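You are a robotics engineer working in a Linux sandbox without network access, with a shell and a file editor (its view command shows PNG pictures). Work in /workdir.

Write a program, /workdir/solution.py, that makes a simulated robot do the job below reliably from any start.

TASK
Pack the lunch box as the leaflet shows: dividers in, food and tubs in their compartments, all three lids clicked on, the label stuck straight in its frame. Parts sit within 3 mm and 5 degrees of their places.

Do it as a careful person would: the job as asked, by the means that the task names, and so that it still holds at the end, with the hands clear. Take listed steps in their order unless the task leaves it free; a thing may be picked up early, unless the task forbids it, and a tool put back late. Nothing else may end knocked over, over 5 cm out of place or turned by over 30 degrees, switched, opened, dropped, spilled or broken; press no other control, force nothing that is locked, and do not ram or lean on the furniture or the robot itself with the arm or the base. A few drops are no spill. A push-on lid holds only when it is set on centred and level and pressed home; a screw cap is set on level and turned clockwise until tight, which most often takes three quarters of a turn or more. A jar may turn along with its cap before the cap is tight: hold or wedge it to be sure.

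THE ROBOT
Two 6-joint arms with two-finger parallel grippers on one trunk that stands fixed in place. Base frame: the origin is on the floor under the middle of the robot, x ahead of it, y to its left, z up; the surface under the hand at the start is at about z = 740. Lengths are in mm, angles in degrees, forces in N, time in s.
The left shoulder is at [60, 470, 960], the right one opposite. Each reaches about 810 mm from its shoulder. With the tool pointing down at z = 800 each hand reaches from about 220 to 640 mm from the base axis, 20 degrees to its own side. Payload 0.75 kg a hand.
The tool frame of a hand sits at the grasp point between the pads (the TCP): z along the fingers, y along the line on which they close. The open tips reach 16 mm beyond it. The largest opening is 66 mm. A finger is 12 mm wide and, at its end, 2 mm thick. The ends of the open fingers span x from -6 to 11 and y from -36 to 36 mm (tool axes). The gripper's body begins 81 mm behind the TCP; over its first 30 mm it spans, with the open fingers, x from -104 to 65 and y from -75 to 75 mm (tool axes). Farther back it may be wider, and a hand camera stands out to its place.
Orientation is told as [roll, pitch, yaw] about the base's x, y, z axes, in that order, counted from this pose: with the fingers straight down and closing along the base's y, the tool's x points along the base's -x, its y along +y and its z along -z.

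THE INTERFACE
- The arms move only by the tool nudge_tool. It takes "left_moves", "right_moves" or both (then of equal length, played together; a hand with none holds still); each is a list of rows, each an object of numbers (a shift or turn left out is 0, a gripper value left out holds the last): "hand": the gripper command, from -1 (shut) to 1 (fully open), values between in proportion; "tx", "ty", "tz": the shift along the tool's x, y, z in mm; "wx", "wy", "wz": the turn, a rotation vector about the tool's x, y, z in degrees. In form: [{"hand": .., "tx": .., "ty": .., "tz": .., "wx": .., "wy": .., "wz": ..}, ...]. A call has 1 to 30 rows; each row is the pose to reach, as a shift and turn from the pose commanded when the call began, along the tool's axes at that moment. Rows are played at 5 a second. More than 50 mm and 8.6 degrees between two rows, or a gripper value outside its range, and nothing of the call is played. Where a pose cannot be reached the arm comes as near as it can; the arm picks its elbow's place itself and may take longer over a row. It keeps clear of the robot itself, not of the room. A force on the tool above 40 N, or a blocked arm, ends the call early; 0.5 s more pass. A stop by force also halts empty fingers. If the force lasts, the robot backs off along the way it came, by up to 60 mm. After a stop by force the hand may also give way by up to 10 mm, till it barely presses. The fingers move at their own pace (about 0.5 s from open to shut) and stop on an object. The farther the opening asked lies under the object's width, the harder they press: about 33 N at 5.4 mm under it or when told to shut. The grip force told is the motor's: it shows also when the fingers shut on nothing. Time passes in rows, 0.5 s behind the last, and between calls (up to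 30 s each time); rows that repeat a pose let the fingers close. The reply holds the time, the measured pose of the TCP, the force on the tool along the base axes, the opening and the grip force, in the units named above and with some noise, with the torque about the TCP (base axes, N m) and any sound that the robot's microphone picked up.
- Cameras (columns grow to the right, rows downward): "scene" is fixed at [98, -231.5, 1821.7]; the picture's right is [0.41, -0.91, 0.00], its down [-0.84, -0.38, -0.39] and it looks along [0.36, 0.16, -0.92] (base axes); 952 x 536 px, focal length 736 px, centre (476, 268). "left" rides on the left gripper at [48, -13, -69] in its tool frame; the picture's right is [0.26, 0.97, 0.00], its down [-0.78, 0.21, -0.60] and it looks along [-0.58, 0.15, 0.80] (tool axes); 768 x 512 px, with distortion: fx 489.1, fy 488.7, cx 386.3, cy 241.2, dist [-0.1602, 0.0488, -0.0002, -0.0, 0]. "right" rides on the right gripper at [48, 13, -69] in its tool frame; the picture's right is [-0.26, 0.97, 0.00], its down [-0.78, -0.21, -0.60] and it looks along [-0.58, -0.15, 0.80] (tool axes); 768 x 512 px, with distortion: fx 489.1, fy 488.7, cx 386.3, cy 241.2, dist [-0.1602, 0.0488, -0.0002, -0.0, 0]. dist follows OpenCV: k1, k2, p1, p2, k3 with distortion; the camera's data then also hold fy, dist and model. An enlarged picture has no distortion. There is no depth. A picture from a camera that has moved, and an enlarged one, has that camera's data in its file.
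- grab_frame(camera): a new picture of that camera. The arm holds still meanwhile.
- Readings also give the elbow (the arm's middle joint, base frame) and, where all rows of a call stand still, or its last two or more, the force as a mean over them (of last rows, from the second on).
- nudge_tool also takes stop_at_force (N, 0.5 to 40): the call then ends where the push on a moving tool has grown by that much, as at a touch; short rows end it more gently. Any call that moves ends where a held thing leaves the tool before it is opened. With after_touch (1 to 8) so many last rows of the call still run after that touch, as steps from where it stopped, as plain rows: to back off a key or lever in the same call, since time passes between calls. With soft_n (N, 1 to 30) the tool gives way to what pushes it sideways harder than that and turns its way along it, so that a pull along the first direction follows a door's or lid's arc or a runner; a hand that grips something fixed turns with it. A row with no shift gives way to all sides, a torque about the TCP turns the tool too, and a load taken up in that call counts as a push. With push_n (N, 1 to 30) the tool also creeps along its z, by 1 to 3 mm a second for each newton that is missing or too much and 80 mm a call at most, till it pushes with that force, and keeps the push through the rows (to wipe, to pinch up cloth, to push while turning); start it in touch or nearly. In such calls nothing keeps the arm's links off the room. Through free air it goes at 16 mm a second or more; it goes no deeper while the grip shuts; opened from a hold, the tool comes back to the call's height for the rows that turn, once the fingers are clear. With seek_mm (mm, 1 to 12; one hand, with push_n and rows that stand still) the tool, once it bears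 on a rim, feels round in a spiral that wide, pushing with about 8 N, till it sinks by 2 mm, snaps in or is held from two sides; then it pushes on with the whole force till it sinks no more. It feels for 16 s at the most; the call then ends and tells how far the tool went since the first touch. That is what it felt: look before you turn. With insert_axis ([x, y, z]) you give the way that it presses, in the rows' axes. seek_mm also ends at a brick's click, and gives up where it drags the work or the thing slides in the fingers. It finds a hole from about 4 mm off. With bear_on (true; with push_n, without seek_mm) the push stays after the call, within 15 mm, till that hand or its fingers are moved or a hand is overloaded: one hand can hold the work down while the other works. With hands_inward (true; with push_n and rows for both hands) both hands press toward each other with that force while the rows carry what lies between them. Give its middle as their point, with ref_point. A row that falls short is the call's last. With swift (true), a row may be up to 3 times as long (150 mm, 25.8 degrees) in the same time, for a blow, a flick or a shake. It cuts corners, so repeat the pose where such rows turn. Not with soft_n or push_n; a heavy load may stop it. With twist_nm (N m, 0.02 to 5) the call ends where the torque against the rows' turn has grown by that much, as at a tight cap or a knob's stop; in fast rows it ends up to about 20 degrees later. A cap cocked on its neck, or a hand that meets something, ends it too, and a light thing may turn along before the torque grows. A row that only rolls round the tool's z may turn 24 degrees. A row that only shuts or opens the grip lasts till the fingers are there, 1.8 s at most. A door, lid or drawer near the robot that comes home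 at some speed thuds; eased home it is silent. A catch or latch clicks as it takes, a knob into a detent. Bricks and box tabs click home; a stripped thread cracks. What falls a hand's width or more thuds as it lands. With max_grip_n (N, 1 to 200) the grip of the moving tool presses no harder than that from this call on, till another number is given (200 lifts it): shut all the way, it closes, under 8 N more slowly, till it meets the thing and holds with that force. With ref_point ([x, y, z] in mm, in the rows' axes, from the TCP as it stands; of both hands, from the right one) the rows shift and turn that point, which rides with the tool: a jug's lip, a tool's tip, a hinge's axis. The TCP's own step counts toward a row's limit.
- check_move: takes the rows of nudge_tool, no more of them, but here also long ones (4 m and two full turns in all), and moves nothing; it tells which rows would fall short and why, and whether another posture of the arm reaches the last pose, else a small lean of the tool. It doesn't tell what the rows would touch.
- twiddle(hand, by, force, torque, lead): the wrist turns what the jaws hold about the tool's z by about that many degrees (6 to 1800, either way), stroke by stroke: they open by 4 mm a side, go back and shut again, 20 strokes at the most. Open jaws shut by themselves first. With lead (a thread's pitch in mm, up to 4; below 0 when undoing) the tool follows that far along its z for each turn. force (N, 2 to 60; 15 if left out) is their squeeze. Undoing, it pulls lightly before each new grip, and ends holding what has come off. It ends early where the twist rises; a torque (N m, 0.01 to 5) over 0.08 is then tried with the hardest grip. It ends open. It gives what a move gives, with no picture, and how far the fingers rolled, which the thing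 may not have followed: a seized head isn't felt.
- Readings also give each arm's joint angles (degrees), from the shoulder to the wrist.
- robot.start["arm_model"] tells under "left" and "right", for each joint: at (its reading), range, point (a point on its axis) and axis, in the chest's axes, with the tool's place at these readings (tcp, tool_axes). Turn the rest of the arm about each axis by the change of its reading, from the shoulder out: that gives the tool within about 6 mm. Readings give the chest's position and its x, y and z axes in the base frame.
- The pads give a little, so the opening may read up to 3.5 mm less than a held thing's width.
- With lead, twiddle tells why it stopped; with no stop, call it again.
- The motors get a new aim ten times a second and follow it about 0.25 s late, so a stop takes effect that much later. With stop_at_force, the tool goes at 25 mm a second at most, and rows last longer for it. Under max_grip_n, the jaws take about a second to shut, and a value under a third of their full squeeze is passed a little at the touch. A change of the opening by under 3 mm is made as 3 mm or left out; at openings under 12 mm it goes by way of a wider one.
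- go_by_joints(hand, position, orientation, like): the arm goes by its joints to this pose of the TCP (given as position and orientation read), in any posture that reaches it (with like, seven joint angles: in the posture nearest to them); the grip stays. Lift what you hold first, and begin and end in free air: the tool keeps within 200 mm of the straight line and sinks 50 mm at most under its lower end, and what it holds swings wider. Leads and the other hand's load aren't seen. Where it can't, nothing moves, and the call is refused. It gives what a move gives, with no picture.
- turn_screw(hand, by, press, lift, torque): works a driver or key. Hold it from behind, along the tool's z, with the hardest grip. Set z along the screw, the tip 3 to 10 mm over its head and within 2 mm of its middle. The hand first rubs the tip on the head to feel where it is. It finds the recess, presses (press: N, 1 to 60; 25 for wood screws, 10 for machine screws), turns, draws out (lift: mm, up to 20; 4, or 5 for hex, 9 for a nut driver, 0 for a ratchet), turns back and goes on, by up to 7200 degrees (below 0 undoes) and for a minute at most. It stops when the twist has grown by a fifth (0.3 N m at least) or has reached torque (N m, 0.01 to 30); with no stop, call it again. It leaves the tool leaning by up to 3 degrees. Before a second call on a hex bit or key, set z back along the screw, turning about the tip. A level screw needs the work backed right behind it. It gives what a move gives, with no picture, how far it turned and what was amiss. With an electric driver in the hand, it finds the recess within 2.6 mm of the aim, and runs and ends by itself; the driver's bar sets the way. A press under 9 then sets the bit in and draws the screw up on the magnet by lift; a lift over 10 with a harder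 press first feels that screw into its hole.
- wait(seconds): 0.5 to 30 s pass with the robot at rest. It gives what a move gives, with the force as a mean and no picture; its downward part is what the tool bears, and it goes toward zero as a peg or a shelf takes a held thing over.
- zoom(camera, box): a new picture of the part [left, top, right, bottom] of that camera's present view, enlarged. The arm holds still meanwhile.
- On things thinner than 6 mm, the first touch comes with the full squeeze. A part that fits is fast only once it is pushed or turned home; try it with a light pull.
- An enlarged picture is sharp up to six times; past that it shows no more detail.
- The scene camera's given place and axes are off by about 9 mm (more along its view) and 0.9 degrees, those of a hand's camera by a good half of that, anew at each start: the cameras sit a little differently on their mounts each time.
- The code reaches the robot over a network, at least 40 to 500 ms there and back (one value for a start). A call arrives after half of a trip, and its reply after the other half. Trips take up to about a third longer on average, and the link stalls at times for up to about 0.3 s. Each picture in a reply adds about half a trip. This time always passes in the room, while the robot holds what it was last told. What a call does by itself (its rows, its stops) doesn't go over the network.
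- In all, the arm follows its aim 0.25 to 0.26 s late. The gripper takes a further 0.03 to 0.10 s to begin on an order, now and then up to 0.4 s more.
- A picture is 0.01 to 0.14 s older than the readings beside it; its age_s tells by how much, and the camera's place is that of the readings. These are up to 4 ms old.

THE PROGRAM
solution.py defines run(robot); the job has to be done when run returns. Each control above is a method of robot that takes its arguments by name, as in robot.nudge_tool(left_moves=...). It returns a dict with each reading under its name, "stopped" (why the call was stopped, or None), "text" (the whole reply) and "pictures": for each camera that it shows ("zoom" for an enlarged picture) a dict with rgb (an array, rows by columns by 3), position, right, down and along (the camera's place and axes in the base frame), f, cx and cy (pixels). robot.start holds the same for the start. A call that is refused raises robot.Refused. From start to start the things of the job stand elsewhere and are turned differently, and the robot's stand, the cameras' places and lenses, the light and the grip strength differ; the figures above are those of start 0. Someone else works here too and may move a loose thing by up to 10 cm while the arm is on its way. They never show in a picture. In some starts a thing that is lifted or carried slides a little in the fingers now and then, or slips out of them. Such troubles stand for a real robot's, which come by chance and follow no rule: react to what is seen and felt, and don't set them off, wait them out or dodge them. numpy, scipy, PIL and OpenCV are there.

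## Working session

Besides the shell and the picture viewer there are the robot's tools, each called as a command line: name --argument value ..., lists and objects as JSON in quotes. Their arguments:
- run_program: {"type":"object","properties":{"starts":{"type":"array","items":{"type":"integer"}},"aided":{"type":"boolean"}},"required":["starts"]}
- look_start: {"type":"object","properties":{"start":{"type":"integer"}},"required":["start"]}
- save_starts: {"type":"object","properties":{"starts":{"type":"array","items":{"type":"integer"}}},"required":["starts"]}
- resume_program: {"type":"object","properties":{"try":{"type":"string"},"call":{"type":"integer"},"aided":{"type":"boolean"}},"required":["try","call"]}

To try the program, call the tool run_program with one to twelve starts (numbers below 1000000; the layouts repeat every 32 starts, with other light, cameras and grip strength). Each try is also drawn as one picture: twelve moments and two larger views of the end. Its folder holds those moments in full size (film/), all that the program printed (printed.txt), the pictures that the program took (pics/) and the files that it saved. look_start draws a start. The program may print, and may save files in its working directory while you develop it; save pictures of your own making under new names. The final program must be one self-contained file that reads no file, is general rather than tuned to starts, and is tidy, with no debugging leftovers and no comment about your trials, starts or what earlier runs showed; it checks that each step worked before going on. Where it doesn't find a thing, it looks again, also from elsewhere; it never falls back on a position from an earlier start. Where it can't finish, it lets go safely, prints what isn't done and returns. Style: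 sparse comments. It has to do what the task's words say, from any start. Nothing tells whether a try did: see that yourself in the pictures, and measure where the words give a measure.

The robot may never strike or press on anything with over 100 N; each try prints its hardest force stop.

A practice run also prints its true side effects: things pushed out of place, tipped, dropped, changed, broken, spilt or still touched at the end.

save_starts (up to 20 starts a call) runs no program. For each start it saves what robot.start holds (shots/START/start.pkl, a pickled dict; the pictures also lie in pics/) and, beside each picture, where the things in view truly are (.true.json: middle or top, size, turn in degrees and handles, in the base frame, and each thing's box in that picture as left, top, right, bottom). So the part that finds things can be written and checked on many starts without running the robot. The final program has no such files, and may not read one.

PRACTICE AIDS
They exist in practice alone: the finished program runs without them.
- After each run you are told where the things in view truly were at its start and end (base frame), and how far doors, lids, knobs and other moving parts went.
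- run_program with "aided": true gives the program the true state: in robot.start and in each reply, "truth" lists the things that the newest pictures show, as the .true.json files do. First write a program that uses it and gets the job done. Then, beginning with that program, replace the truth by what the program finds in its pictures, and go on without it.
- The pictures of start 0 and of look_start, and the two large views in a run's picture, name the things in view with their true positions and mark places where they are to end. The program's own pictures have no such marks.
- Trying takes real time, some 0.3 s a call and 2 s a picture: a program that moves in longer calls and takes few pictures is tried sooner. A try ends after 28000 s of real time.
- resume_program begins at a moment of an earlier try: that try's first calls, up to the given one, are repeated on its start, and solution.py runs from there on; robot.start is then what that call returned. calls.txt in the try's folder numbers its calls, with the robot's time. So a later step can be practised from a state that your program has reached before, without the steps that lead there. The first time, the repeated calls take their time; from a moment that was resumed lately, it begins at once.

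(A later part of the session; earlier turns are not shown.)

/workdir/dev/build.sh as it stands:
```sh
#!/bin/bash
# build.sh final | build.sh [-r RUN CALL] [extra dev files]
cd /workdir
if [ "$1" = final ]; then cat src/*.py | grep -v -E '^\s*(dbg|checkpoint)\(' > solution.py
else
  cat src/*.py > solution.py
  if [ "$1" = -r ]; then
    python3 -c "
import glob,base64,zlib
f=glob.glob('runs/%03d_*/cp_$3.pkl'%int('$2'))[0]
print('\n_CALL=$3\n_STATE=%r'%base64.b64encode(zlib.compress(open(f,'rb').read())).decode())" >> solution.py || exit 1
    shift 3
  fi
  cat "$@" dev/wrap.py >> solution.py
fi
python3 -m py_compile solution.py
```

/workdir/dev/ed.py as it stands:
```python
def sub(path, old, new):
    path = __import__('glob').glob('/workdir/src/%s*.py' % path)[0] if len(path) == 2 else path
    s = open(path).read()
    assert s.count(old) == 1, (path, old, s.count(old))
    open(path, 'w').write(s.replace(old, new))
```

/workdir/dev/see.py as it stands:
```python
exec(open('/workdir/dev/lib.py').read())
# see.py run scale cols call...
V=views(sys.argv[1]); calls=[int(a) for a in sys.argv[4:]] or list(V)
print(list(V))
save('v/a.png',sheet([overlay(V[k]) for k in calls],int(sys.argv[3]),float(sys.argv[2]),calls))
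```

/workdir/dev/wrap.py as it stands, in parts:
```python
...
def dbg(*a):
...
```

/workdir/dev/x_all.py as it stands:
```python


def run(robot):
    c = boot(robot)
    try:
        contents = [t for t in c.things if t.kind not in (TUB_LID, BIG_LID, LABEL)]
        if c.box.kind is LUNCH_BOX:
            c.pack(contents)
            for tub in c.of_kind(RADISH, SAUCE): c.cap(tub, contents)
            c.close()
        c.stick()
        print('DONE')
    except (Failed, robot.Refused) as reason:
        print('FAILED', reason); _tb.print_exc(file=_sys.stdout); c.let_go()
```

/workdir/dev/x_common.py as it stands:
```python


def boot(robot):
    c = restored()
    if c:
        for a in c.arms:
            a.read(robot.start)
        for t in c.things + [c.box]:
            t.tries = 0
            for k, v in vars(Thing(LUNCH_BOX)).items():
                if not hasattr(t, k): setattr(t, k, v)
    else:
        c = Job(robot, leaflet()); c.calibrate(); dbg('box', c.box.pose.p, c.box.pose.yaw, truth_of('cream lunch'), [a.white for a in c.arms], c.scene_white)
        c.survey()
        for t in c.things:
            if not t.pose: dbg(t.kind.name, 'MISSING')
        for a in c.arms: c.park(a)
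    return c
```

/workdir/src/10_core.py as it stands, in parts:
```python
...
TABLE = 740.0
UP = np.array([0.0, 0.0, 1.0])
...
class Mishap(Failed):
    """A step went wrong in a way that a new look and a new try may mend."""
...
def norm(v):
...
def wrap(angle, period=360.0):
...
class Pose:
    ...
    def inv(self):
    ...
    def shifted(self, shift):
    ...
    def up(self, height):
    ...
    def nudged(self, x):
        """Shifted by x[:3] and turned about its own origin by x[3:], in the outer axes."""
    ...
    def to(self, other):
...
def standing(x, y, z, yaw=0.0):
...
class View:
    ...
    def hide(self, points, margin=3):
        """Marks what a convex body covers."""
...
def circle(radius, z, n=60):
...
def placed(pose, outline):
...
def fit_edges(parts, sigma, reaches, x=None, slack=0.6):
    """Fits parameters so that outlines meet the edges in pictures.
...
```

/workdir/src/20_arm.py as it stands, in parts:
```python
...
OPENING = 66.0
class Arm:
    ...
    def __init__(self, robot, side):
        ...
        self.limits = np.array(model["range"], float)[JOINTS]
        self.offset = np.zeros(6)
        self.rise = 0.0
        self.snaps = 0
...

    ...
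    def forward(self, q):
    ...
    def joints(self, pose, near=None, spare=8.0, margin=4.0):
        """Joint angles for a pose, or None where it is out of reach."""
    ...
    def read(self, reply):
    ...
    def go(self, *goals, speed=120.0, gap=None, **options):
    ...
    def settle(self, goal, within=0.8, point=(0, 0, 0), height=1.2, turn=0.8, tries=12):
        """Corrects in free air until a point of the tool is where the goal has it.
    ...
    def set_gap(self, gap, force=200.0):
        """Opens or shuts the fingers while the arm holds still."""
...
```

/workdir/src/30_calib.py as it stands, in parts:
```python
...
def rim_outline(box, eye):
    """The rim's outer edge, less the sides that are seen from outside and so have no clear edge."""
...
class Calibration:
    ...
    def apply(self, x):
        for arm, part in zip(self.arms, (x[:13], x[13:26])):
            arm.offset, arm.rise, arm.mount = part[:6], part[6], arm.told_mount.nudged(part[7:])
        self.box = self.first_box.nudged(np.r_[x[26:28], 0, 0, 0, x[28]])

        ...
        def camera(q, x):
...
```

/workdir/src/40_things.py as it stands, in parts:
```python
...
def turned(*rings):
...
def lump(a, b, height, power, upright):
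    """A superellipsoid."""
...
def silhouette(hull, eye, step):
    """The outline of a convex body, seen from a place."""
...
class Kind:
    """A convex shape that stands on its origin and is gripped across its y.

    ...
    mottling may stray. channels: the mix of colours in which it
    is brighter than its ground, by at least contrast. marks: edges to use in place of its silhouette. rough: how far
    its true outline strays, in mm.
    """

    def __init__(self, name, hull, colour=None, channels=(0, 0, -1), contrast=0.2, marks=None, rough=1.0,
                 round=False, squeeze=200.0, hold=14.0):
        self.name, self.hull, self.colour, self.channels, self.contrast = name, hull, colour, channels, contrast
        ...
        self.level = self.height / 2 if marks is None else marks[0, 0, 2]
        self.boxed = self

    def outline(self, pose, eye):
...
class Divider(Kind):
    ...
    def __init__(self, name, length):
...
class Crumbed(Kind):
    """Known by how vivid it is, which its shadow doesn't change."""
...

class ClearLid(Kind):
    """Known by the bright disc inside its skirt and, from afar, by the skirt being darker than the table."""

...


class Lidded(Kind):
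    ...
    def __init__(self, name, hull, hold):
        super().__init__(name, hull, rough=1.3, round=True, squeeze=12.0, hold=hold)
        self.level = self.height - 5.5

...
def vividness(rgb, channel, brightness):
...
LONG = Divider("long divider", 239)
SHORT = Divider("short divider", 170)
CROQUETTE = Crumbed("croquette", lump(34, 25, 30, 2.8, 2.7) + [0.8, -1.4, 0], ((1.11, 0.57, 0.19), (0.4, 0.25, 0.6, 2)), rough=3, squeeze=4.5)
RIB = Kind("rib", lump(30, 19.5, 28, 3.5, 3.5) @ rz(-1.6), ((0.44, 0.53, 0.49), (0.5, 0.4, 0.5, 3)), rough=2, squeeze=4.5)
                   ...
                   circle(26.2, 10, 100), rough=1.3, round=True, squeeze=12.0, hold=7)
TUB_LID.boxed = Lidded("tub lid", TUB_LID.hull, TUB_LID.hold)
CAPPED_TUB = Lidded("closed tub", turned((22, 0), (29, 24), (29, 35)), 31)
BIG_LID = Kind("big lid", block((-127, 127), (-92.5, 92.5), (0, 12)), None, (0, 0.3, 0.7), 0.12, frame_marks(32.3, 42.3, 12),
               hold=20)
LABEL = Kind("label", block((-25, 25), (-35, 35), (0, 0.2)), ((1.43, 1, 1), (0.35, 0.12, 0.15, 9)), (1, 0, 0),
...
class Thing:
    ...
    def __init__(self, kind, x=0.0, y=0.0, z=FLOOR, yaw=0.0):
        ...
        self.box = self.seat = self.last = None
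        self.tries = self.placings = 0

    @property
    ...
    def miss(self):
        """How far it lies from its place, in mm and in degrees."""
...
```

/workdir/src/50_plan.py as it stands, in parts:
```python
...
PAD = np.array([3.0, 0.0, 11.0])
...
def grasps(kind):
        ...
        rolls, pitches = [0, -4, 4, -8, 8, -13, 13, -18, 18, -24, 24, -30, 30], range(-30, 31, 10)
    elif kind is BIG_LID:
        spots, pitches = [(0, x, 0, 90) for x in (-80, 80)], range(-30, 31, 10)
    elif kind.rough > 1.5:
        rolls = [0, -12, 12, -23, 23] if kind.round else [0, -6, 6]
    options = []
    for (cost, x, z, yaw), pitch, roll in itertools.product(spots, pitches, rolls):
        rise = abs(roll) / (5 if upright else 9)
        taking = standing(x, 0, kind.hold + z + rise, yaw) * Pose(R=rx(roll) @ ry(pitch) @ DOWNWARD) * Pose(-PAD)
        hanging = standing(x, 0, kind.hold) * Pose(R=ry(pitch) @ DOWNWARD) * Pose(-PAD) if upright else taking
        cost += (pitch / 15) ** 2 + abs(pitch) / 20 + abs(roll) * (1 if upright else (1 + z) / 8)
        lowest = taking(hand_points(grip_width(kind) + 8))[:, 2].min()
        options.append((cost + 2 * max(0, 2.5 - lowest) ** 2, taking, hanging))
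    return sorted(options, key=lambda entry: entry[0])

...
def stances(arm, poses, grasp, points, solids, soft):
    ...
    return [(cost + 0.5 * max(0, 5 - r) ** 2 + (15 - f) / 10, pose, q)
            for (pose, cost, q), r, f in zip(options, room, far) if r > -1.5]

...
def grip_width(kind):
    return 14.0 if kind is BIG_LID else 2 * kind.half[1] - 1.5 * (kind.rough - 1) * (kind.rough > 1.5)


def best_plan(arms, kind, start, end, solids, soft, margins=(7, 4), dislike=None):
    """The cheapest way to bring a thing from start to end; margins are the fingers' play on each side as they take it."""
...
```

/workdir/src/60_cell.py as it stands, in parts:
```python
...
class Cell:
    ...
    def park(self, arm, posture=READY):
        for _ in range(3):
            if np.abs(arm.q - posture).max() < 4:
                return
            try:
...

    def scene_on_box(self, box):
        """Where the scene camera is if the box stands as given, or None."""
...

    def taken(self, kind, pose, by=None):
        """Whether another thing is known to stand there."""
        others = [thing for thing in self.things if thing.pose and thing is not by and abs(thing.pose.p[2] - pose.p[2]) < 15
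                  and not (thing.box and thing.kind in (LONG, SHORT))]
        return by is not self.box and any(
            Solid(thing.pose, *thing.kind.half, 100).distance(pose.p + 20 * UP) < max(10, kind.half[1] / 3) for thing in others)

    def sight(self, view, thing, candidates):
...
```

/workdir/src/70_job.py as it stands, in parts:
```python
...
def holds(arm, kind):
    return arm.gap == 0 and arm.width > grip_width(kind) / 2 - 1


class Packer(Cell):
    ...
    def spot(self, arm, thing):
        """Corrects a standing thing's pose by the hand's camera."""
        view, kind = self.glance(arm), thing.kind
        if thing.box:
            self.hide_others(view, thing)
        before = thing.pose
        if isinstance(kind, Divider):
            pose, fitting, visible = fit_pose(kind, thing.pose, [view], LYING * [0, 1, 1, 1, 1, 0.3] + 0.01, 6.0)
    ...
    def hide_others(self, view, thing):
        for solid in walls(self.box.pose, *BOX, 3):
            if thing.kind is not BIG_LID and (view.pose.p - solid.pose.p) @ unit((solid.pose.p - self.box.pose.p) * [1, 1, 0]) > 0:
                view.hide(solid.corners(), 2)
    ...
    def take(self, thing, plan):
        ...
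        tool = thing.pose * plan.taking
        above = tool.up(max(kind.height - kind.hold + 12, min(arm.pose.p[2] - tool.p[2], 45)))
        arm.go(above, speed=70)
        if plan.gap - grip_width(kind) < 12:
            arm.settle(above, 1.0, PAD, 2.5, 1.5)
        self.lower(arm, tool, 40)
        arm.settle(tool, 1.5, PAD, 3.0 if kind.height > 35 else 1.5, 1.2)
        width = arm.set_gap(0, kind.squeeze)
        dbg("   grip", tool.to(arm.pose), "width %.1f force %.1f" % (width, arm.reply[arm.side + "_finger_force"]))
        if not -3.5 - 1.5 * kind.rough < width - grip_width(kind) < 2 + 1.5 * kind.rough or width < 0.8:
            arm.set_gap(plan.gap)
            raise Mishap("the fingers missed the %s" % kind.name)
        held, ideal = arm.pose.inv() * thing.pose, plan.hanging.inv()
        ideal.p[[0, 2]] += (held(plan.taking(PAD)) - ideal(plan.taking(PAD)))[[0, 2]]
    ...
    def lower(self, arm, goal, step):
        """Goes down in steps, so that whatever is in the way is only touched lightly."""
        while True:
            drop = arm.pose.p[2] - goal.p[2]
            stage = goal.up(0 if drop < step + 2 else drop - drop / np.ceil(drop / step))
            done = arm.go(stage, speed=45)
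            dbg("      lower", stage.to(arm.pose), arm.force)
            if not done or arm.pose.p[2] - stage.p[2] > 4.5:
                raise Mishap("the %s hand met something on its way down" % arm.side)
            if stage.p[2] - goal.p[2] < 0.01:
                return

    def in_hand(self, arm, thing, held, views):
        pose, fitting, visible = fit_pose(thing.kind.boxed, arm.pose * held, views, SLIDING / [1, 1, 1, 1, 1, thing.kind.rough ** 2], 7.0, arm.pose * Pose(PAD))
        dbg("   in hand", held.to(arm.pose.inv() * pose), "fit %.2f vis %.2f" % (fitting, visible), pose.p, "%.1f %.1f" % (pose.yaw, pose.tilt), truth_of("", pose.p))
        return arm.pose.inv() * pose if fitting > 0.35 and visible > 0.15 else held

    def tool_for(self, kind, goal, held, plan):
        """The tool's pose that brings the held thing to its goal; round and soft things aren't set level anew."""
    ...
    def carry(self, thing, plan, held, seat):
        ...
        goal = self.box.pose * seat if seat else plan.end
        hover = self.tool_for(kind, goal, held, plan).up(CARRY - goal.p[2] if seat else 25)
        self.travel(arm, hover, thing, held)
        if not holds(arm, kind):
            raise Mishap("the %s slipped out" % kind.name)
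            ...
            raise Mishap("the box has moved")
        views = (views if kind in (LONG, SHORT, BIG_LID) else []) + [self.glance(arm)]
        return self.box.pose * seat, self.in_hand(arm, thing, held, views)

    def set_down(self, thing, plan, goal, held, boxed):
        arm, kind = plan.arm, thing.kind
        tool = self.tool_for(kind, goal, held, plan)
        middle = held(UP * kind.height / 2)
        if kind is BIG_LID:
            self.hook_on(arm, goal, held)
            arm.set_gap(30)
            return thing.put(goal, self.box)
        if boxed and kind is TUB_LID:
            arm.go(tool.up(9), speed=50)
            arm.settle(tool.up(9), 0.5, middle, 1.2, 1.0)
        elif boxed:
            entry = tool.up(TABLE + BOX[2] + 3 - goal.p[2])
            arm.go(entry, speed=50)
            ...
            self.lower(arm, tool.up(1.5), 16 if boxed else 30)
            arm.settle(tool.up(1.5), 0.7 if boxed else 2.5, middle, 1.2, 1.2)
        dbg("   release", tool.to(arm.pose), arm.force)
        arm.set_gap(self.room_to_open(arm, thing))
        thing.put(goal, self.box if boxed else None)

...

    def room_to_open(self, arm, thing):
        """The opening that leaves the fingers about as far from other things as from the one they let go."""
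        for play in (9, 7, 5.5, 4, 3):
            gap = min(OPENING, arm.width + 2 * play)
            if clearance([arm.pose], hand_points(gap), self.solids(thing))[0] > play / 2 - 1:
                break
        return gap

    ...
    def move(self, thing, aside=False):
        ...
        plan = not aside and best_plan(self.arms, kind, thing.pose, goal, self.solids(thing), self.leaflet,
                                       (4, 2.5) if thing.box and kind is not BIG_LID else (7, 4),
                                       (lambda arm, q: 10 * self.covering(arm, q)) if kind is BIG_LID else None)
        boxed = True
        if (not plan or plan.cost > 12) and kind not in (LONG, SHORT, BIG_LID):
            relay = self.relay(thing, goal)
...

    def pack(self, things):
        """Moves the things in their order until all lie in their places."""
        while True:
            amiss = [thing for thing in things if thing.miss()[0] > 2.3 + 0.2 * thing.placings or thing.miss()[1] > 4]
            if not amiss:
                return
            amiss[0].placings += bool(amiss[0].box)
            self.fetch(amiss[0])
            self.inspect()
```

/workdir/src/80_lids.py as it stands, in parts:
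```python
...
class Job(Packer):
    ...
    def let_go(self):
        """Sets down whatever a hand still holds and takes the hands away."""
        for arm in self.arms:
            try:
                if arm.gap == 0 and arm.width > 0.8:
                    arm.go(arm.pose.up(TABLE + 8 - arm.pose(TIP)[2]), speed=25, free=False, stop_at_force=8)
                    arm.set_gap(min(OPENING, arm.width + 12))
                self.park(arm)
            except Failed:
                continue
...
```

```bash
cd /workdir && python3 dev/calls.py 037_start31 256 267 bite | cut -c1-230; python3 dev/calls.py 037_start31 404 424 bite | cut -c1-230;  grep -E "^\[41[2-7]\]" runs/037_start31/dev.txt | cut -c1-200; python3 dev/see.py 037_start31 0.5 4 258 271 274 404 412 414 417 429 >/dev/null
```

```text
256 516.0 right 30 [ -72.93  542.73  233.8    -3.44  -28.52 -143.03] [487.9, -25.3, 838.4] [-19.9, -9.4, 131.2] F [-7.4, -7.8, 0.4] w 47.1 0.1  
257 518.1 right 7 [-22.35  18.86  56.13  -0.36  -1.21  -6.42] [474.6, 2.3, 789.0] [-21.5, -8.1, 137.8] F [-0.8, -1.1, 2.3] w 47.1 0.0  
258 grab_frame right [('chicken bite', [217.0, 380.0, 758.0], -84.0, 0), ('chicken bite', [224.0, 313.0, 758.0], -84.0, 0), ('chicken bite', [478.0, 27.0, 754.0], -39.0, 0)]
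259 520.1 right 4 [-19.07 -17.4    6.42   1.32   0.12   0.13] [472.5, 26.3, 787.1] [-22.0, -8.0, 137.7] F [-8.8, -9.6, 1.5] w 47.1 0.1  
260 521.8 right 5 [ 1.43 15.01 25.32 -0.44 -0.4  -0.18] [470.1, 26.8, 765.4] [-22.2, -8.2, 137.7] F [-3.4, -4.5, 5.6] w 47.1 0.2  
261 522.8 right 1 [-1.41 -5.1  -2.77  0.55  0.11 -0.08] [470.4, 27.1, 765.4] [-22.2, -8.2, 137.7] F [-8.7, -10.1, 3.8] w 47.1 0.3  
262 523.7 right 1 [-3.38 -6.45 -7.95  0.82 -0.12 -0.27] [467.2, 31.4, 765.9] [-22.5, -7.9, 138.3] F [2.6, 2.4, -1.1] w 47.1 0.0  
263 524.7 right 1 [ 4.55 -0.59 -3.    0.14  0.41  0.19] [466.8, 31.7, 765.4] [-22.6, -8.1, 138.3] F [7.1, 10.4, -3.0] w 47.1 0.1  
264 525.7 right 1 [ 2.65 -2.37 -2.72  0.45 -0.08  0.33] [467.0, 31.3, 765.3] [-22.6, -8.0, 138.4] F [4.6, 6.2, -3.6] w 46.8 0.0  
265 526.6 right 1 [-0.05 -1.67 -2.5   0.23  0.04 -0.16] [470.9, 28.6, 767.8] [-23.0, -7.9, 138.0] F [10.1, 10.5, -3.6] w 47.1 0.0  
266 529.4 right 1 [0. 0. 0. 0. 0. 0.] [473.3, 29.3, 774.8] [-23.7, -7.9, 138.0] F [6.9, 9.0, -0.8] w 19.5 0.7  
267 531.0 right 1 [0. 0. 0. 0. 0. 0.] [475.0, 30.7, 778.5] [-24.4, -8.0, 138.1] F [0.4, 1.0, 0.1] w 46.5 0.0  
404 grab_frame right [('chicken bite', [217.0, 380.0, 758.0], -84.0, 0), ('chicken bite', [394.0, -133.0, 758.0], 98.0, 0), ('chicken bite', [390.0, -94.0, 758.0], -55.0, 0)]
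405 857.6 right 2 [ -6.53 -16.55   5.73   0.34  -0.75   0.79] [388.9, -122.5, 802.4] [-24.6, -0.2, 89.6] F [-4.5, -4.5, 0.1] w 40.9 0.0  
406 858.6 right 1 [-4.21 -2.09 -5.94  0.54 -0.65  0.08] [390.2, -120.8, 803.8] [-24.7, -0.4, 89.6] F [-2.9, -3.5, -0.5] w 40.9 0.1  
407 859.5 right 1 [ 2.77  5.56  1.44 -0.52  0.51 -0.52] [388.9, -119.6, 804.2] [-24.9, -0.2, 89.9] F [1.4, 0.9, 0.3] w 40.9 0.1  
408 861.9 right 8 [ 4.91 14.56 33.81 -0.42  0.45  0.02] [396.0, -113.0, 798.1] [-27.2, -1.8, 90.6] F [-9.2, -9.5, 29.6] w 41.9 3.0  
409 868.6 right 30 [ 405.37  -20.95 -313.25  -17.56   23.6   103.53] [277.9, -528.6, 1059.3] [0.1, 1.2, -15.3] F [4.1, -0.7, 2.2] w 40.9 0.1  
410 zoom scene [('chicken bite', [217.0, 380.0, 758.0], -84.0, 0), ('chicken bite', [402.0, -127.0, 758.0], 100.0, 0), ('chicken bite', [398.0, -88.0, 758.0], -53.0, 0)]
411 892.0 right 29 [  14.65  414.63  263.81   18.    -22.39 -103.98] [371.8, -125.9, 797.6] [-24.1, 0.7, 89.8] F [-1.3, -2.3, 2.1] w 36.9 0.1  
412 grab_frame right [('chicken bite', [217.0, 380.0, 758.0], -84.0, 0), ('chicken bite', [402.0, -127.0, 758.0], 100.0, 0), ('chicken bite', [398.0, -88.0, 758.0], -53.0, 0)]
413 898.9 right 29 [ 406.68  -22.36 -279.88  -17.78   21.25  103.94] [279.0, -529.5, 1065.0] [0.8, 0.4, -14.8] F [5.3, -0.3, 2.5] w 36.9 0.1  
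414 zoom scene [('chicken bite', [217.0, 380.0, 758.0], -84.0, 0), ('chicken bite', [402.0, -127.0, 758.0], 100.0, 0), ('chicken bite', [398.0, -88.0, 758.0], -53.0, 0)]
415 zoom scene [('chicken bite', [217.0, 380.0, 758.0], -84.0, 0), ('chicken bite', [402.0, -127.0, 758.0], 100.0, 0), ('chicken bite', [398.0, -88.0, 758.0], -53.0, 0)]
416 911.6 right 27 [-27.82 433.49 275.28  21.98  10.45  75.4 ] [421.6, -116.7, 795.4] [-22.1, -4.7, -91.3] F [-0.2, 0.2, 2.5] w 40.0 0.0  
417 grab_frame right [('chicken bite', [217.0, 380.0, 758.0], -84.0, 0), ('chicken bite', [402.0, -127.0, 758.0], 100.0, 0), ('chicken bite', [398.0, -88.0, 758.0], -53.0, 0)]
418 913.6 right 4 [ -9.39 -13.79  -4.98  -1.59   1.66  -0.85] [407.6, -127.3, 792.3] [-21.5, -3.7, -90.8] F [10.4, 8.0, -2.2] w 40.0 0.2  
419 914.5 right 1 [-0.63 -1.18 -2.14 -0.15 -0.16  0.04] [407.2, -128.0, 793.1] [-21.6, -3.7, -90.8] F [10.0, 8.6, -3.1] w 40.0 0.8  
420 915.5 right 1 [ 3.04  0.12 -4.68 -0.56  0.47 -0.34] [408.2, -126.7, 796.7] [-21.1, -3.3, -90.8] F [7.3, 5.5, -4.1] w 40.0 0.0  
421 917.6 right 7 [-2.86 11.55 43.53  1.71 -1.04  0.48] [405.1, -128.0, 766.7] [-21.9, -3.7, -90.9] F [-4.5, -5.1, 3.7] w 40.0 0.3  
422 918.7 right 1 [  1.82   0.74 -14.83  -1.26   1.06   0.06] [405.3, -128.2, 766.3] [-21.9, -3.7, -90.9] F [-0.3, 2.0, -2.5] w 40.0 0.3  
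423 919.7 right 1 [ 1.66  0.83 -5.13 -0.57  0.47 -0.15] [407.4, -126.2, 769.2] [-21.5, -3.4, -90.9] F [-0.9, -0.1, -3.8] w 40.0 0.0  
424 925.4 right 1 [0. 0. 0. 0. 0. 0.] [411.5, -124.0, 778.0] [-20.3, -2.5, -91.0] F [2.9, 1.7, -1.1] w 22.0 3.1  
[412]    mishap the chicken bite isn't where it was
[414]       sight chicken bite [ 409.18 -129.14  740.  ] -0.0 score 0.69 fit 0.99 vis 1.00 like 0.83 [([402.0, -127.0, 758.0], 100.0, 0)]
[415] chicken bite right boxed cost 12.8 lean 23 [ 394.8 -136.3  744. ] [ 39.99  54.42  61.59  11.4   82.73 128.12] [ 54.93  34.35 102.75 -37.49  33.47  -5.13]
[417]       sight chicken bite [ 407.89 -128.06  744.  ] 0.0 score 0.31 fit 1.00 vis 0.25 like 0.59 [([402.0, -127.0, 758.0], 100.0, 0)]
[417]    spot [0.16 1.07 0.  ]
```

```bash
cd /workdir && python3 - <<'EOF'
exec(open('dev/ed.py').read())
# kinds
sub('40','''    is brighter than its ground, by at least contrast. marks: edges to use in place of its silhouette. rough: how far
    its true outline strays, in mm.
    """
''','''    is brighter than its ground, by at least contrast. marks: edges to use in place of its silhouette. rough: how far
    its true outline strays, in mm. width: the opening that the fingers read on it.
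    """
''')
sub('40','''round=False, squeeze=200.0, hold=14.0):''','''round=False, squeeze=200.0, hold=14.0, width=2.0):''')
sub('40','''        self.boxed = self
''','''        self.boxed, self.width = self, width
''')
sub('40','''class ClearLid(Kind):''','''class Glazed(Kind):
    """Known by its upper half, since the lower one mirrors the ground."""

    def outline(self, pose, eye):
        return silhouette(self.hull[self.hull[:, 2] > 0.51 * self.height], pose.inv()(eye), 1.5)


class ClearLid(Kind):''')
sub('40','''super().__init__(name, hull, rough=1.3, round=True, squeeze=12.0, hold=hold)''','''super().__init__(name, hull, rough=1.3, round=True, squeeze=12.0, hold=hold, width=55.2)''')
s=open('src/40_things.py').read()
a=s.index('CROQUETTE = Crumbed'); b=s.index('TUB_LID.boxed')
s=s[:a]+'''CROQUETTE = Crumbed("croquette", lump(34, 26.2, 28.5, 2.5, 2.8) + [0.6, -1.1, 0], ((1.11, 0.57, 0.19), (0.4, 0.25, 0.6, 2)),
                    rough=3, squeeze=4.0, width=43.2)
RIB = Glazed("rib", lump(31.1, 19.4, 29, 4.7, 3.9) + [0.2, 0.2, 0], ((0.44, 0.53, 0.49), (0.5, 0.4, 0.5, 3)),
             rough=2, squeeze=4.0, width=36.0)
BITE = Crumbed("chicken bite", lump(17.9, 17.9, 27, 2, 2.7), ((0.82, 0.48, 0.21), (0.4, 0.25, 0.6, 2)),
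               rough=3, round=True, squeeze=4.0, width=31.8)
ROLL = Kind("rice roll", turned((18.5, 0), (18.5, 22)), ((1.38, 1, 1), (0.3, 0.1, 0.12, 1.5)), (0, 0, 1),
            marks=circle(17.7, 22, 80), round=True, squeeze=4.0, hold=15, width=32.5)
RADISH = Kind("radish tub", turned((22, 0), (25, 30)), ((1.45, 1.05, 0.94), (0.3, 0.1, 0.2, 0.3)), (0, 1, -1), 0.08,
              circle(24.8, 30, 100), round=True, squeeze=8.0, hold=22, width=47.5)
SAUCE = Kind("sauce tub", RADISH.hull, ((0.64, 0.36, 0.28), (0.5, 0.35, 0.5, 1)), (1, -0.5, -0.5), 0.1,
             RADISH.marks, round=True, squeeze=8.0, hold=22, width=47.5)
TUB_LID = ClearLid("tub lid", turned((29, 0), (29, 11)), ((1.03, 1, 1), (0.25, 0.06, 0.08, 0.2)), (0.33, 0.34, 0.33), 0.03,
                   circle(26.2, 10, 100), rough=1.3, round=True, squeeze=12.0, hold=7, width=55.2)
'''+s[b:]
open('src/40_things.py','w').write(s)
sub('40','''               hold=20)''','''               hold=20, width=13.1)''')
# planning
sub('50','''        lowest = taking(hand_points(grip_width(kind) + 8))[:, 2].min()
        options.append((cost + 2 * max(0, 2.5 - lowest) ** 2, taking, hanging))
''','''        options.append((cost, taking, hanging))
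''')
sub('50','''for (pose, cost, q), r, f in zip(options, room, far) if r > -1.5]''','''for (pose, cost, q), r, f in zip(options, room, far) if r > -1.0]''')
sub('50','''    return 14.0 if kind is BIG_LID else 2 * kind.half[1] - 1.5 * (kind.rough - 1) * (kind.rough > 1.5)
''','''    """The opening at which the fingers touch a thing."""
    return 14.0 if kind is BIG_LID else min(2 * kind.half[1], kind.width + 3.5 - (kind.rough > 1.5))
''')
s=open('src/50_plan.py').read()
a=s.index('def best_plan')
s=s[:a]+'''def best_plan(arms, kind, start, end, solids, soft, margins=(7, 4.5), dislike=None):
    """The cheapest way to bring a thing from start to end; margins are the fingers' play on each side as they take it."""
    best, narrow = None, hand_points(min(OPENING, grip_width(kind) + 2))
    near = norm(start.p - end.p) < 15
    for (cost, taking, hanging), arm in itertools.product(grasps(kind), arms):
        if best and cost > best.cost:
            break
        ends = [entry for entry in stances(arm, turns(kind, end), hanging, narrow, solids, soft)
                if not best or cost + entry[0] < best.cost]
        lean = 180 - hanging.tilt
        for extra, margin in enumerate(margins if ends else ()):
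            gap = min(OPENING, grip_width(kind) + 2 * margin)
            low = max(0, 3.2 - taking(hand_points(gap))[:, 2].min())
            starts = stances(arm, turns(kind, start), taking, np.vstack([hand_points(gap), narrow]), solids, soft)
            for (a, first, p), (b, last, q) in itertools.product(starts, ends):
                total = cost + 1.5 * extra + 2 * low ** 2 + a + b + abs(p[5] - q[5]) / 120 * (1 + lean / 8)
                total += (dislike(arm, q) if dislike else 0) + 4 * (near and abs(p[5] - q[5]) > 12)
                if not best or total < best.cost:
                    turn = start.inv() * first
                    total += 3 * (kind in (CROQUETTE, RIB) and abs(wrap(last.yaw - turn.yaw - end.yaw)) > 90)
                    if not best or total < best.cost:
                        best = Plan(total, arm, turn * taking, turn * hanging, last * turn.inv(), gap)
            if starts and not low and min(entry[0] for entry in starts) < 1.5:
                break
    return best
'''
open('src/50_plan.py','w').write(s)
# trim
sub('20','''        self.offset = np.zeros(6)
''','''        self.offset = self.calibrated = np.zeros(6)
''')
sub('30','''            arm.offset, arm.rise, arm.mount = part[:6], part[6], arm.told_mount.nudged(part[7:])
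''','''            arm.offset = arm.calibrated = part[:6]
            arm.rise, arm.mount = part[6], arm.told_mount.nudged(part[7:])
''')
sub('60','''        for _ in range(3):
            if np.abs(arm.q - posture).max() < 4:
''','''        arm.offset = arm.calibrated
        for _ in range(3):
            if np.abs(arm.q - posture).max() < 4:
''')
sub('60','''    def scene_on_box(self, box):''','''    def trimmed_glance(self, arm, *covers):
        """A glance, after which the arm's offsets suit its present posture by what it sees of the rim and the dividers."""
        view = self.glance(arm)
        blocked, start = view.hidden.copy(), view.pose
        for points in covers:
            view.hide(points, 10)
        red, grey = (cv2.GaussianBlur(image, (0, 0), 1.0) for image in
                     (vividness(view.rgb, 1, view.brightness) / 0.3, view.grey / (0.08 * view.brightness)))
        marks = [(grey, rim_outline(self.box.pose, start.p))]
        for thing in self.things:
            if thing.box and isinstance(thing.kind, Divider):
                marks.append((red, placed(thing.pose, silhouette(thing.kind.hull, thing.pose.inv()(start.p), 3.0))))
            elif thing.box:
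                view.hide(thing.pose(thing.kind.hull), 8)
        parts = [(view, image, 0.25, lambda y, outline=outline: placed(start * (arm.forward(arm.q + y) * arm.mount).inv(), outline))
                 for image, outline in marks]
        x, _, hits, in_sight = fit_edges(parts, [0.35, 0.25, 0.3, 0.7, 0.7, 0.7], (28, 14, 6, 3), slack=1.5)
        dbg("   trim", arm.pose.to(arm.forward(arm.q + x)), hits, in_sight)
        if hits > max(25, 0.25 * in_sight):
            arm.offset = arm.offset + x
        view.pose, view.hidden = arm.pose * arm.mount, blocked
        return view

    def scene_on_box(self, box):''')
sub('60','''        others = [thing for thing in self.things if thing.pose and thing is not by and abs(thing.pose.p[2] - pose.p[2]) < 15
                  and not (thing.box and thing.kind in (LONG, SHORT))]
        return by is not self.box and any(
            Solid(thing.pose, *thing.kind.half, 100).distance(pose.p + 20 * UP) < max(10, kind.half[1] / 3) for thing in others)
''','''        if by is self.box or by.box and isinstance(kind, Divider):
            return False
        others = [thing for thing in self.things if thing.pose and thing is not by and abs(thing.pose.p[2] - pose.p[2]) < 15
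                  and not (thing.box and isinstance(thing.kind, Divider))]
        return any(Solid(thing.pose, *thing.kind.half, 100, thing.kind.corner).distance(pose.p + 20 * UP)
                   < max(10, kind.half[1] / 3) for thing in others)
''')
sub('60','def taken(self, kind, pose, by=None):','def taken(self, kind, pose, by):')
# job
sub('70','''    return arm.gap == 0 and arm.width > grip_width(kind) / 2 - 1
''','''    return arm.gap == 0 and arm.width > max(0.5, kind.width - 8)
''')
sub('70','''        view, kind = self.glance(arm), thing.kind
        if thing.box:
            self.hide_others(view, thing)
        before = thing.pose
''','''        kind, before = thing.kind, thing.pose
        if thing.box and kind is not BIG_LID:
            self.trimmed_glance(arm)
            return
        view = self.glance(arm)
''')
sub('70','''        """Corrects a standing thing's pose by the hand's camera."""''','''        """Corrects a loose thing's pose by the hand's camera; for a thing in the box, the arm's."""''')
sub('70','''            if thing.kind is not BIG_LID and (view.pose.p''','''            if (view.pose.p''')
sub('70','''        above = tool.up(max(kind.height - kind.hold + 12, min(arm.pose.p[2] - tool.p[2], 45)))
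        arm.go(above, speed=70)
        if plan.gap - grip_width(kind) < 12:
            arm.settle(above, 1.0, PAD, 2.5, 1.5)
        self.lower(arm, tool, 40)
        arm.settle(tool, 1.5, PAD, 3.0 if kind.height > 35 else 1.5, 1.2)
''','''        height = max(kind.height - kind.hold + 12, min(arm.pose.p[2] - tool.p[2], 45))
        above = tool * Pose([0, 0, height / tool.R[2, 2]])
        above = above if arm.joints(above, arm.q, 2, 2) is not None else tool.up(height)
        arm.go(above, speed=70)
        if plan.gap - grip_width(kind) < 12:
            arm.settle(above, 1.0, PAD, 2.5, 1.5)
        self.lower(arm, tool, 14 if thing.box else 45)
        arm.settle(tool, 1.0 if thing.box else 1.5, PAD, 3.0 if kind.height > 35 else 1.5, 1.2, 4)
''')
sub('70','''        if not -3.5 - 1.5 * kind.rough < width - grip_width(kind) < 2 + 1.5 * kind.rough or width < 0.8:
            arm.set_gap(plan.gap)
''','''        if abs(width - kind.width) > 4.5 or width < 0.8:
            arm.set_gap(plan.gap)
            self.withdraw(arm)
''')
sub('70','''        """Goes down in steps, so that whatever is in the way is only touched lightly."""
        while True:
            drop = arm.pose.p[2] - goal.p[2]
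            stage = goal.up(0 if drop < step + 2 else drop - drop / np.ceil(drop / step))
            done = arm.go(stage, speed=45)
            dbg("      lower", stage.to(arm.pose), arm.force)
            if not done or arm.pose.p[2] - stage.p[2] > 4.5:
                raise Mishap("the %s hand met something on its way down" % arm.side)
            if stage.p[2] - goal.p[2] < 0.01:
                return
''','''        """Goes down in steps, so that whatever is in the way is only touched lightly."""
        way = arm.pose.p - goal.p
        way = way if norm(way[:2]) > 3.5 else UP * way[2]
        count = max(1, int(np.ceil((way[2] - 2) / step)))
        for left in range(count - 1, -1, -1):
            stage = goal.shifted(way * left / count)
            done = arm.go(stage, speed=45)
            dbg("      lower", stage.to(arm.pose), arm.force)
            if not done or arm.pose.p[2] - stage.p[2] > 4.5:
                raise Mishap("the %s hand met something on its way down" % arm.side)

    def withdraw(self, arm):
        """Draws the open fingers back along their own length."""
        back = arm.pose * Pose([0, 0, -26])
        if arm.pose.R[2, 2] > -0.995 and arm.joints(back, arm.q, 2, 2) is not None:
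            arm.go(back, speed=50)
''')
sub('70','''        pose, fitting, visible = fit_pose(thing.kind.boxed, arm.pose * held, views, SLIDING / [1, 1, 1, 1, 1, thing.kind.rough ** 2], 7.0, arm.pose * Pose(PAD))
''','''        sigma = SLIDING / thing.kind.rough ** np.array([0, 1, 0.5, 1, 1, 2])
        pose, fitting, visible = fit_pose(thing.kind.boxed, arm.pose * held, views, sigma, 7.0, arm.pose * Pose(PAD))
''')
sub('70','''        hover = self.tool_for(kind, goal, held, plan).up(CARRY - goal.p[2] if seat else 25)
        self.travel(arm, hover, thing, held)
''','''        tool = self.tool_for(kind, goal, held, plan)
        change = arm.pose.to(tool)
        if seat and norm(change[:3]) < 15 and norm(change[3:]) < 14 and kind not in (LONG, SHORT, TUB_LID, BIG_LID):
            arm.go(arm.pose.up(3), tool.up(3), speed=20)
            return goal, held
        self.travel(arm, tool.up(CARRY - goal.p[2] if seat else 25), thing, held)
''')
sub('70','''        views = (views if kind in (LONG, SHORT, BIG_LID) else []) + [self.glance(arm)]
        return self.box.pose * seat, self.in_hand(arm, thing, held, views)
''','''        if kind is BIG_LID:
            views.append(self.glance(arm))
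        elif kind in (LONG, SHORT):
            views.append(self.trimmed_glance(arm, (arm.pose * held)(kind.hull)))
        else:
            views = [self.trimmed_glance(arm, (arm.pose * held)(kind.hull))]
            for other in self.things:
                if other.box and kind.marks is None:
                    views[0].hide(other.pose(other.kind.hull))
        return self.box.pose * seat, self.in_hand(arm, thing, held, views)
''')
sub('70','''        elif boxed:
            entry''','''        elif boxed and arm.pose.p[2] > tool.p[2] + 15:
            entry''')
sub('70','''            arm.settle(tool.up(1.5), 0.7 if boxed else 2.5, middle, 1.2, 1.2)
''','''            arm.settle(tool.up(1.5), 0.7 if boxed else 2.5, middle, 1.2, 1.2, 6)
''')
sub('70','''        arm.set_gap(self.room_to_open(arm, thing))
''','''        arm.set_gap(self.room_to_open(arm, thing, goal.p[2] if kind is not TUB_LID else TABLE))
        self.withdraw(arm)
''')
sub('70','''    def room_to_open(self, arm, thing):
        """The opening that leaves the fingers about as far from other things as from the one they let go."""
        for play in (9, 7, 5.5, 4, 3):
            gap = min(OPENING, arm.width + 2 * play)
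            if clearance([arm.pose], hand_points(gap), self.solids(thing))[0] > play / 2 - 1:
                break
''','''    def room_to_open(self, arm, thing, floor):
        """The opening that leaves the fingers about as far from other things as from the one they let go."""
        solids = self.solids(thing) + [Solid(standing(0, 0, 0), 2000, 2000, floor - 1)]
        for play in (9, 7, 5.5, 4.5, 3.5):
            gap = min(OPENING, arm.width + 2 * play)
            if clearance([arm.pose], hand_points(round(gap)), solids)[0] > play / 2 - 1:
                break
''')
sub('70','''(4, 2.5) if thing.box and kind is not BIG_LID else (7, 4),''','''(4, 2.5) if thing.box and kind is not BIG_LID else (7, 4.5),''')
sub('70','''        if (not plan or plan.cost > 12) and kind not in (LONG, SHORT, BIG_LID):''','''        if (not plan or plan.cost > 12 and not thing.box) and kind not in (LONG, SHORT, BIG_LID):''')
sub('70','''                for arm in self.arms:
                    self.park(arm)

    def inspect''','''                for arm in self.arms:
                    if arm.gap:
                        self.withdraw(arm)
                    self.park(arm)
                self.inspect()

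    def inspect''')
sub('70','''> 2.3 + 0.2 * thing.placings or thing.miss()[1] > 4]''','''> 2.35 + 0.25 * thing.placings or thing.miss()[1] > 4]''')
sub('70','''        if arm.pose.R[2, 2] > -0.995 and arm''','''        if arm.pose.p[2] < CARRY + 10 and arm.pose.R[2, 2] > -0.995 and arm''')
sub('70','''            arm.set_gap(plan.gap)
            self.withdraw(arm)
''','''            arm.set_gap(plan.gap)
''')
sub('dev/x_common.py','''            a.read(robot.start)
''','''            a.read(robot.start)
            if not hasattr(a, 'calibrated'): a.calibrated = a.offset
''')
EOF
cat dev/t_plan.py | head -40
```

```text
exec(open('/workdir/dev/lib.py').read())
import time
NAMES={'long divider':LONG,'short divider':SHORT,'small croquette':CROQUETTE,'glazed rib':RIB,'rice roll slice':ROLL,'chicken bite':BITE,'radish tub':RADISH,'sauce tub':SAUCE,'round tub lid':TUB_LID,'lunch box label':LABEL}
def cell(s):
    c=Job(Still(start(s)),leaflet()); T=truth(s)
    b=[t for t in T if 'cream' in t['name']][0]; c.box.put(standing(*b['centre'][:2],TABLE,wrap(b['yaw']+90,180)-90)); c.home=c.box.pose.p
    for t in T:
        k=NAMES.get(t['name'])
        if k:
            th=[x for x in c.of_kind(k) if not x.pose]
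            if th: th[0].put(standing(*t['centre'][:2],t['foot_top_z'][0],t['yaw']))
    c.furnish(); return c
if __name__=='__main__':
  for s in map(int,sys.argv[1:]):
    c=cell(s); print('start',s,c.box.pose.p,c.box.pose.yaw)
    for th in c.things[:14]:
        if not th.pose: continue
        t0=time.time(); goal=c.box.pose*th.place
        out=''
        for nm,st in (('direct',th.pose),('from mid',standing(330,c.box.pose.p[1]+170,TABLE,45))):
            p=best_plan(c.arms,th.kind,st,goal,c.solids(th) if nm=='direct' else [x for x in c.solids(*[t for t in c.things if not t.box]) if x.half[2]!=6],c.leaflet)
            if p:
                tool=p.end*p.hanging; room=clearance([tool],hand_points(min(66,grip_width(th.kind)+4)),c.solids(th))[0]
                out+=' | %s %-5s cost %4.1f lean %2.0f roll %3.0f h %.0f room %.1f'%(nm,p.arm.side,p.cost,180-p.taking.tilt,np.degrees(np.arcsin(p.taking.R[2,1])),p.taking(PAD)[2],room)
            else: out+=' | %s none'%nm+' '*45
        print('  %-13s %.1fs'%(th.kind.name,time.time()-t0),out); th.put(goal,c.box)
```

```bash
cd /workdir && cat >> dev/t_plan.py <<'EOF'
    for th in c.things[3:12]:
        out=''
        for d in ((0,3,0),(3,0,0),(0,-3,0),(-3,0,0)):
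            p=best_plan(c.arms,th.kind,c.box.pose*th.place.shifted(d),c.box.pose*th.place,c.solids(th),c.leaflet,(4,2.5))
            out+=' | none' if not p else ' | %s %4.1f gap+%.1f roll %3.0f h%.0f'%(p.arm.side[0],p.cost,(p.gap-grip_width(th.kind))/2,np.degrees(np.arcsin(p.taking.R[2,1])),p.taking(PAD)[2])
        print('  regrasp %-13s'%th.kind.name,out)
EOF
sed -i 's/for th in c.things\[:14\]:/for th in c.things[:12]:/' dev/t_plan.py; (python3 dev/t_plan.py 2 > /tmp/a.txt & python3 dev/t_plan.py 31 > /tmp/b.txt; wait); cat /tmp/a.txt /tmp/b.txt
```

```text
start 2 [ 348. -179.  740.] -86.0
  long divider  0.1s  | direct right cost  4.4 lean 10 roll   0 h 28 room 30.0 | from mid right cost  0.9 lean  0 roll   0 h 28 room 30.0
  short divider 0.0s  | direct right cost  2.1 lean  0 roll   0 h 28 room 11.4 | from mid right cost  1.2 lean  0 roll   0 h 28 room 11.4
  short divider 0.0s  | direct right cost  3.2 lean  0 roll   0 h 28 room 11.4 | from mid right cost  1.2 lean  0 roll   0 h 28 room 11.4
  croquette     0.3s  | direct left  cost 23.5 lean 20 roll   0 h 20 room 0.3 | from mid right cost  8.6 lean  0 roll   0 h 20 room 2.2
  rib           0.2s  | direct right cost 34.9 lean 40 roll   0 h 17 room -1.4 | from mid right cost  2.8 lean  0 roll   0 h 14 room 3.3
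  chicken bite  2.2s  | direct none                                              | from mid right cost 10.0 lean 23 roll  23 h 17 room 2.7
  chicken bite  2.6s  | direct right cost 39.3 lean 40 roll   0 h 17 room -1.1 | from mid right cost  6.4 lean 23 roll -23 h 17 room 2.7
  chicken bite  1.3s  | direct right cost 14.8 lean 20 roll   0 h 20 room 1.9 | from mid right cost  1.7 lean  0 roll   0 h 14 room 2.6
  rice roll     0.5s  | direct right cost  8.7 lean 10 roll   0 h 18 room 2.7 | from mid right cost  1.5 lean  0 roll   0 h 15 room 2.7
  rice roll     0.3s  | direct right cost  4.7 lean  0 roll   0 h 15 room 2.7 | from mid right cost  1.5 lean  0 roll   0 h 15 room 2.7
  radish tub    0.5s  | direct left  cost 32.4 lean 30 roll   0 h 22 room -1.4 | from mid right cost  2.1 lean  0 roll   0 h 25 room 3.6
  sauce tub     0.5s  | direct none                                              | from mid right cost  2.1 lean  0 roll   0 h 25 room 3.6
  regrasp croquette      | r 21.7 gap+2.5 roll  -6 h20 | r 12.3 gap+2.5 roll   0 h20 | r 15.1 gap+2.5 roll   0 h20 | r 12.3 gap+2.5 roll   0 h20
  regrasp rib            | r  8.2 gap+2.5 roll  -6 h18 | r  3.6 gap+2.5 roll   0 h17 | r  5.3 gap+2.5 roll   0 h17 | r  3.6 gap+2.5 roll   0 h17
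  regrasp chicken bite   | none | none | none | none
  regrasp chicken bite   | r 44.6 gap+4.0 roll -12 h18 | r 44.1 gap+2.5 roll -12 h18 | r 44.1 gap+4.0 roll -12 h18 | r 43.2 gap+2.5 roll  12 h18
  regrasp chicken bite   | r  4.7 gap+2.5 roll   0 h17 | r 10.9 gap+2.5 roll   0 h20 | r  4.7 gap+2.5 roll   0 h17 | r  6.0 gap+2.5 roll   0 h17
  regrasp rice roll      | r  4.2 gap+2.5 roll   0 h18 | r  7.7 gap+2.5 roll   0 h20 | r  4.2 gap+2.5 roll   0 h18 | r 10.7 gap+2.5 roll   0 h20
  regrasp rice roll      | r  4.2 gap+2.5 roll   0 h18 | r  7.7 gap+2.5 roll   0 h20 | r  4.2 gap+2.5 roll   0 h18 | r 10.7 gap+2.5 roll   0 h20
  regrasp radish tub     | r  4.7 gap+2.5 roll   0 h25 | r  7.4 gap+2.5 roll   0 h28 | r  5.1 gap+2.5 roll   0 h25 | r  7.4 gap+2.5 roll   0 h28
  regrasp sauce tub      | r  4.7 gap+2.5 roll   0 h25 | r  7.4 gap+2.5 roll   0 h28 | r  5.1 gap+2.5 roll   0 h25 | r  7.4 gap+2.5 roll   0 h28
start 31 [313. -39. 740.] -91.0
  long divider  0.3s  | direct right cost 13.3 lean 30 roll   0 h 28 room 30.0 | from mid left  cost  2.3 lean  0 roll   0 h 28 room 30.0
  short divider 0.1s  | direct right cost  6.0 lean 10 roll   0 h 28 room 14.4 | from mid left  cost  1.6 lean  0 roll   0 h 28 room 11.4
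  short divider 0.2s  | direct right cost  8.1 lean 20 roll   0 h 28 room 15.6 | from mid left  cost  8.7 lean 10 roll   0 h 28 room 14.4
  croquette     0.2s  | direct left  cost  5.2 lean  0 roll   0 h 17 room 1.6 | from mid left  cost  6.6 lean  0 roll   0 h 17 room 1.6
  rib           0.2s  | direct left  cost  4.8 lean 10 roll   0 h 17 room 3.4 | from mid left  cost  7.5 lean  0 roll   0 h 14 room 3.3
  chicken bite  3.7s  | direct left  cost 31.0 lean 30 roll   0 h 14 room -1.1 | from mid right cost 17.8 lean 25 roll -23 h 17 room 1.8
  chicken bite  3.9s  | direct left  cost 26.2 lean 32 roll -12 h 15 room -0.1 | from mid right cost 23.1 lean 25 roll -23 h 17 room 1.3
  chicken bite  3.6s  | direct left  cost 29.5 lean 16 roll -12 h 15 room -1.4 | from mid right cost 17.4 lean 20 roll   0 h 20 room 1.9
  rice roll     0.2s  | direct left  cost  1.0 lean  0 roll   0 h 15 room 2.7 | from mid left  cost  1.4 lean  0 roll   0 h 15 room 2.7
  rice roll     0.2s  | direct left  cost  1.8 lean  0 roll   0 h 15 room 2.7 | from mid left  cost  1.5 lean  0 roll   0 h 15 room 2.7
  radish tub    0.3s  | direct left  cost  2.7 lean  0 roll   0 h 25 room 3.6 | from mid left  cost  2.7 lean  0 roll   0 h 25 room 3.6
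  sauce tub     0.8s  | direct left  cost 11.7 lean 10 roll   0 h 25 room 2.4 | from mid left  cost 12.0 lean 10 roll   0 h 25 room 2.4
  regrasp croquette      | l 21.7 gap+2.5 roll   6 h20 | l 12.3 gap+2.5 roll   0 h19 | l 15.1 gap+2.5 roll   0 h19 | l 12.3 gap+2.5 roll   0 h19
  regrasp rib            | r  8.2 gap+2.5 roll  -6 h18 | r  3.6 gap+2.5 roll   0 h17 | r  5.3 gap+2.5 roll   0 h17 | r  3.6 gap+2.5 roll   0 h17
  regrasp chicken bite   | none | r 52.7 gap+2.5 roll  12 h21 | r 45.4 gap+4.0 roll -12 h21 | none
  regrasp chicken bite   | r 43.8 gap+4.0 roll -12 h18 | r 43.4 gap+2.5 roll -12 h18 | r 43.3 gap+4.0 roll -12 h18 | r 42.5 gap+2.5 roll  12 h18
  regrasp chicken bite   | r  4.8 gap+2.5 roll   0 h17 | r 10.9 gap+2.5 roll   0 h19 | r  4.8 gap+2.5 roll   0 h17 | r  6.1 gap+2.5 roll   0 h17
  regrasp rice roll      | l  4.3 gap+2.5 roll   0 h18 | l  7.7 gap+2.5 roll   0 h20 | l  4.3 gap+2.5 roll   0 h18 | l 10.7 gap+2.5 roll   0 h20
  regrasp rice roll      | l  4.3 gap+2.5 roll   0 h18 | l  7.7 gap+2.5 roll   0 h20 | l  4.3 gap+2.5 roll   0 h18 | l 10.7 gap+2.5 roll   0 h20
  regrasp radish tub     | r  4.7 gap+2.5 roll   0 h25 | r  7.4 gap+2.5 roll   0 h27 | r  5.1 gap+2.5 roll   0 h25 | r  7.1 gap+4.0 roll   0 h27
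  regrasp sauce tub      | r  4.7 gap+2.5 roll   0 h25 | r  7.4 gap+2.5 roll   0 h27 | r  5.1 gap+2.5 roll   0 h25 | r  7.4 gap+2.5 roll   0 h27
```

```bash
cd /workdir && python3 - <<'EOF'
exec(open('dev/ed.py').read())
s=open('src/70_job.py').read()
a=s.index('    def pack(self, things):')
s=s[:a]+'''    def pack(self, things):
        """Moves the things in their order until all lie in their places."""
        while True:
            amiss = [thing for thing in things if thing.miss()[0] > thing.limit or thing.miss()[1] > 4]
            for thing in things:
                thing.limit = thing.limit if thing in amiss else max(thing.limit, 2.85)
            if not amiss:
                return
            thing, middle_bite = amiss[0], self.of_kind(BITE)[-1]
            if thing.kind is BITE and thing is not middle_bite and middle_bite.box:
                self.fetch(middle_bite, aside=True)
            thing.placings += bool(thing.box)
            thing.limit = 2.3 + 0.2 * thing.placings
            self.fetch(thing)
            self.inspect()
'''
open('src/70_job.py','w').write(s)
sub('40','''        self.tries = self.placings = 0
''','''        self.tries = self.placings = self.limit = 0
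''')
EOF
dev/build.sh dev/x_common.py dev/x_all.py
```

```text
(no output)
```

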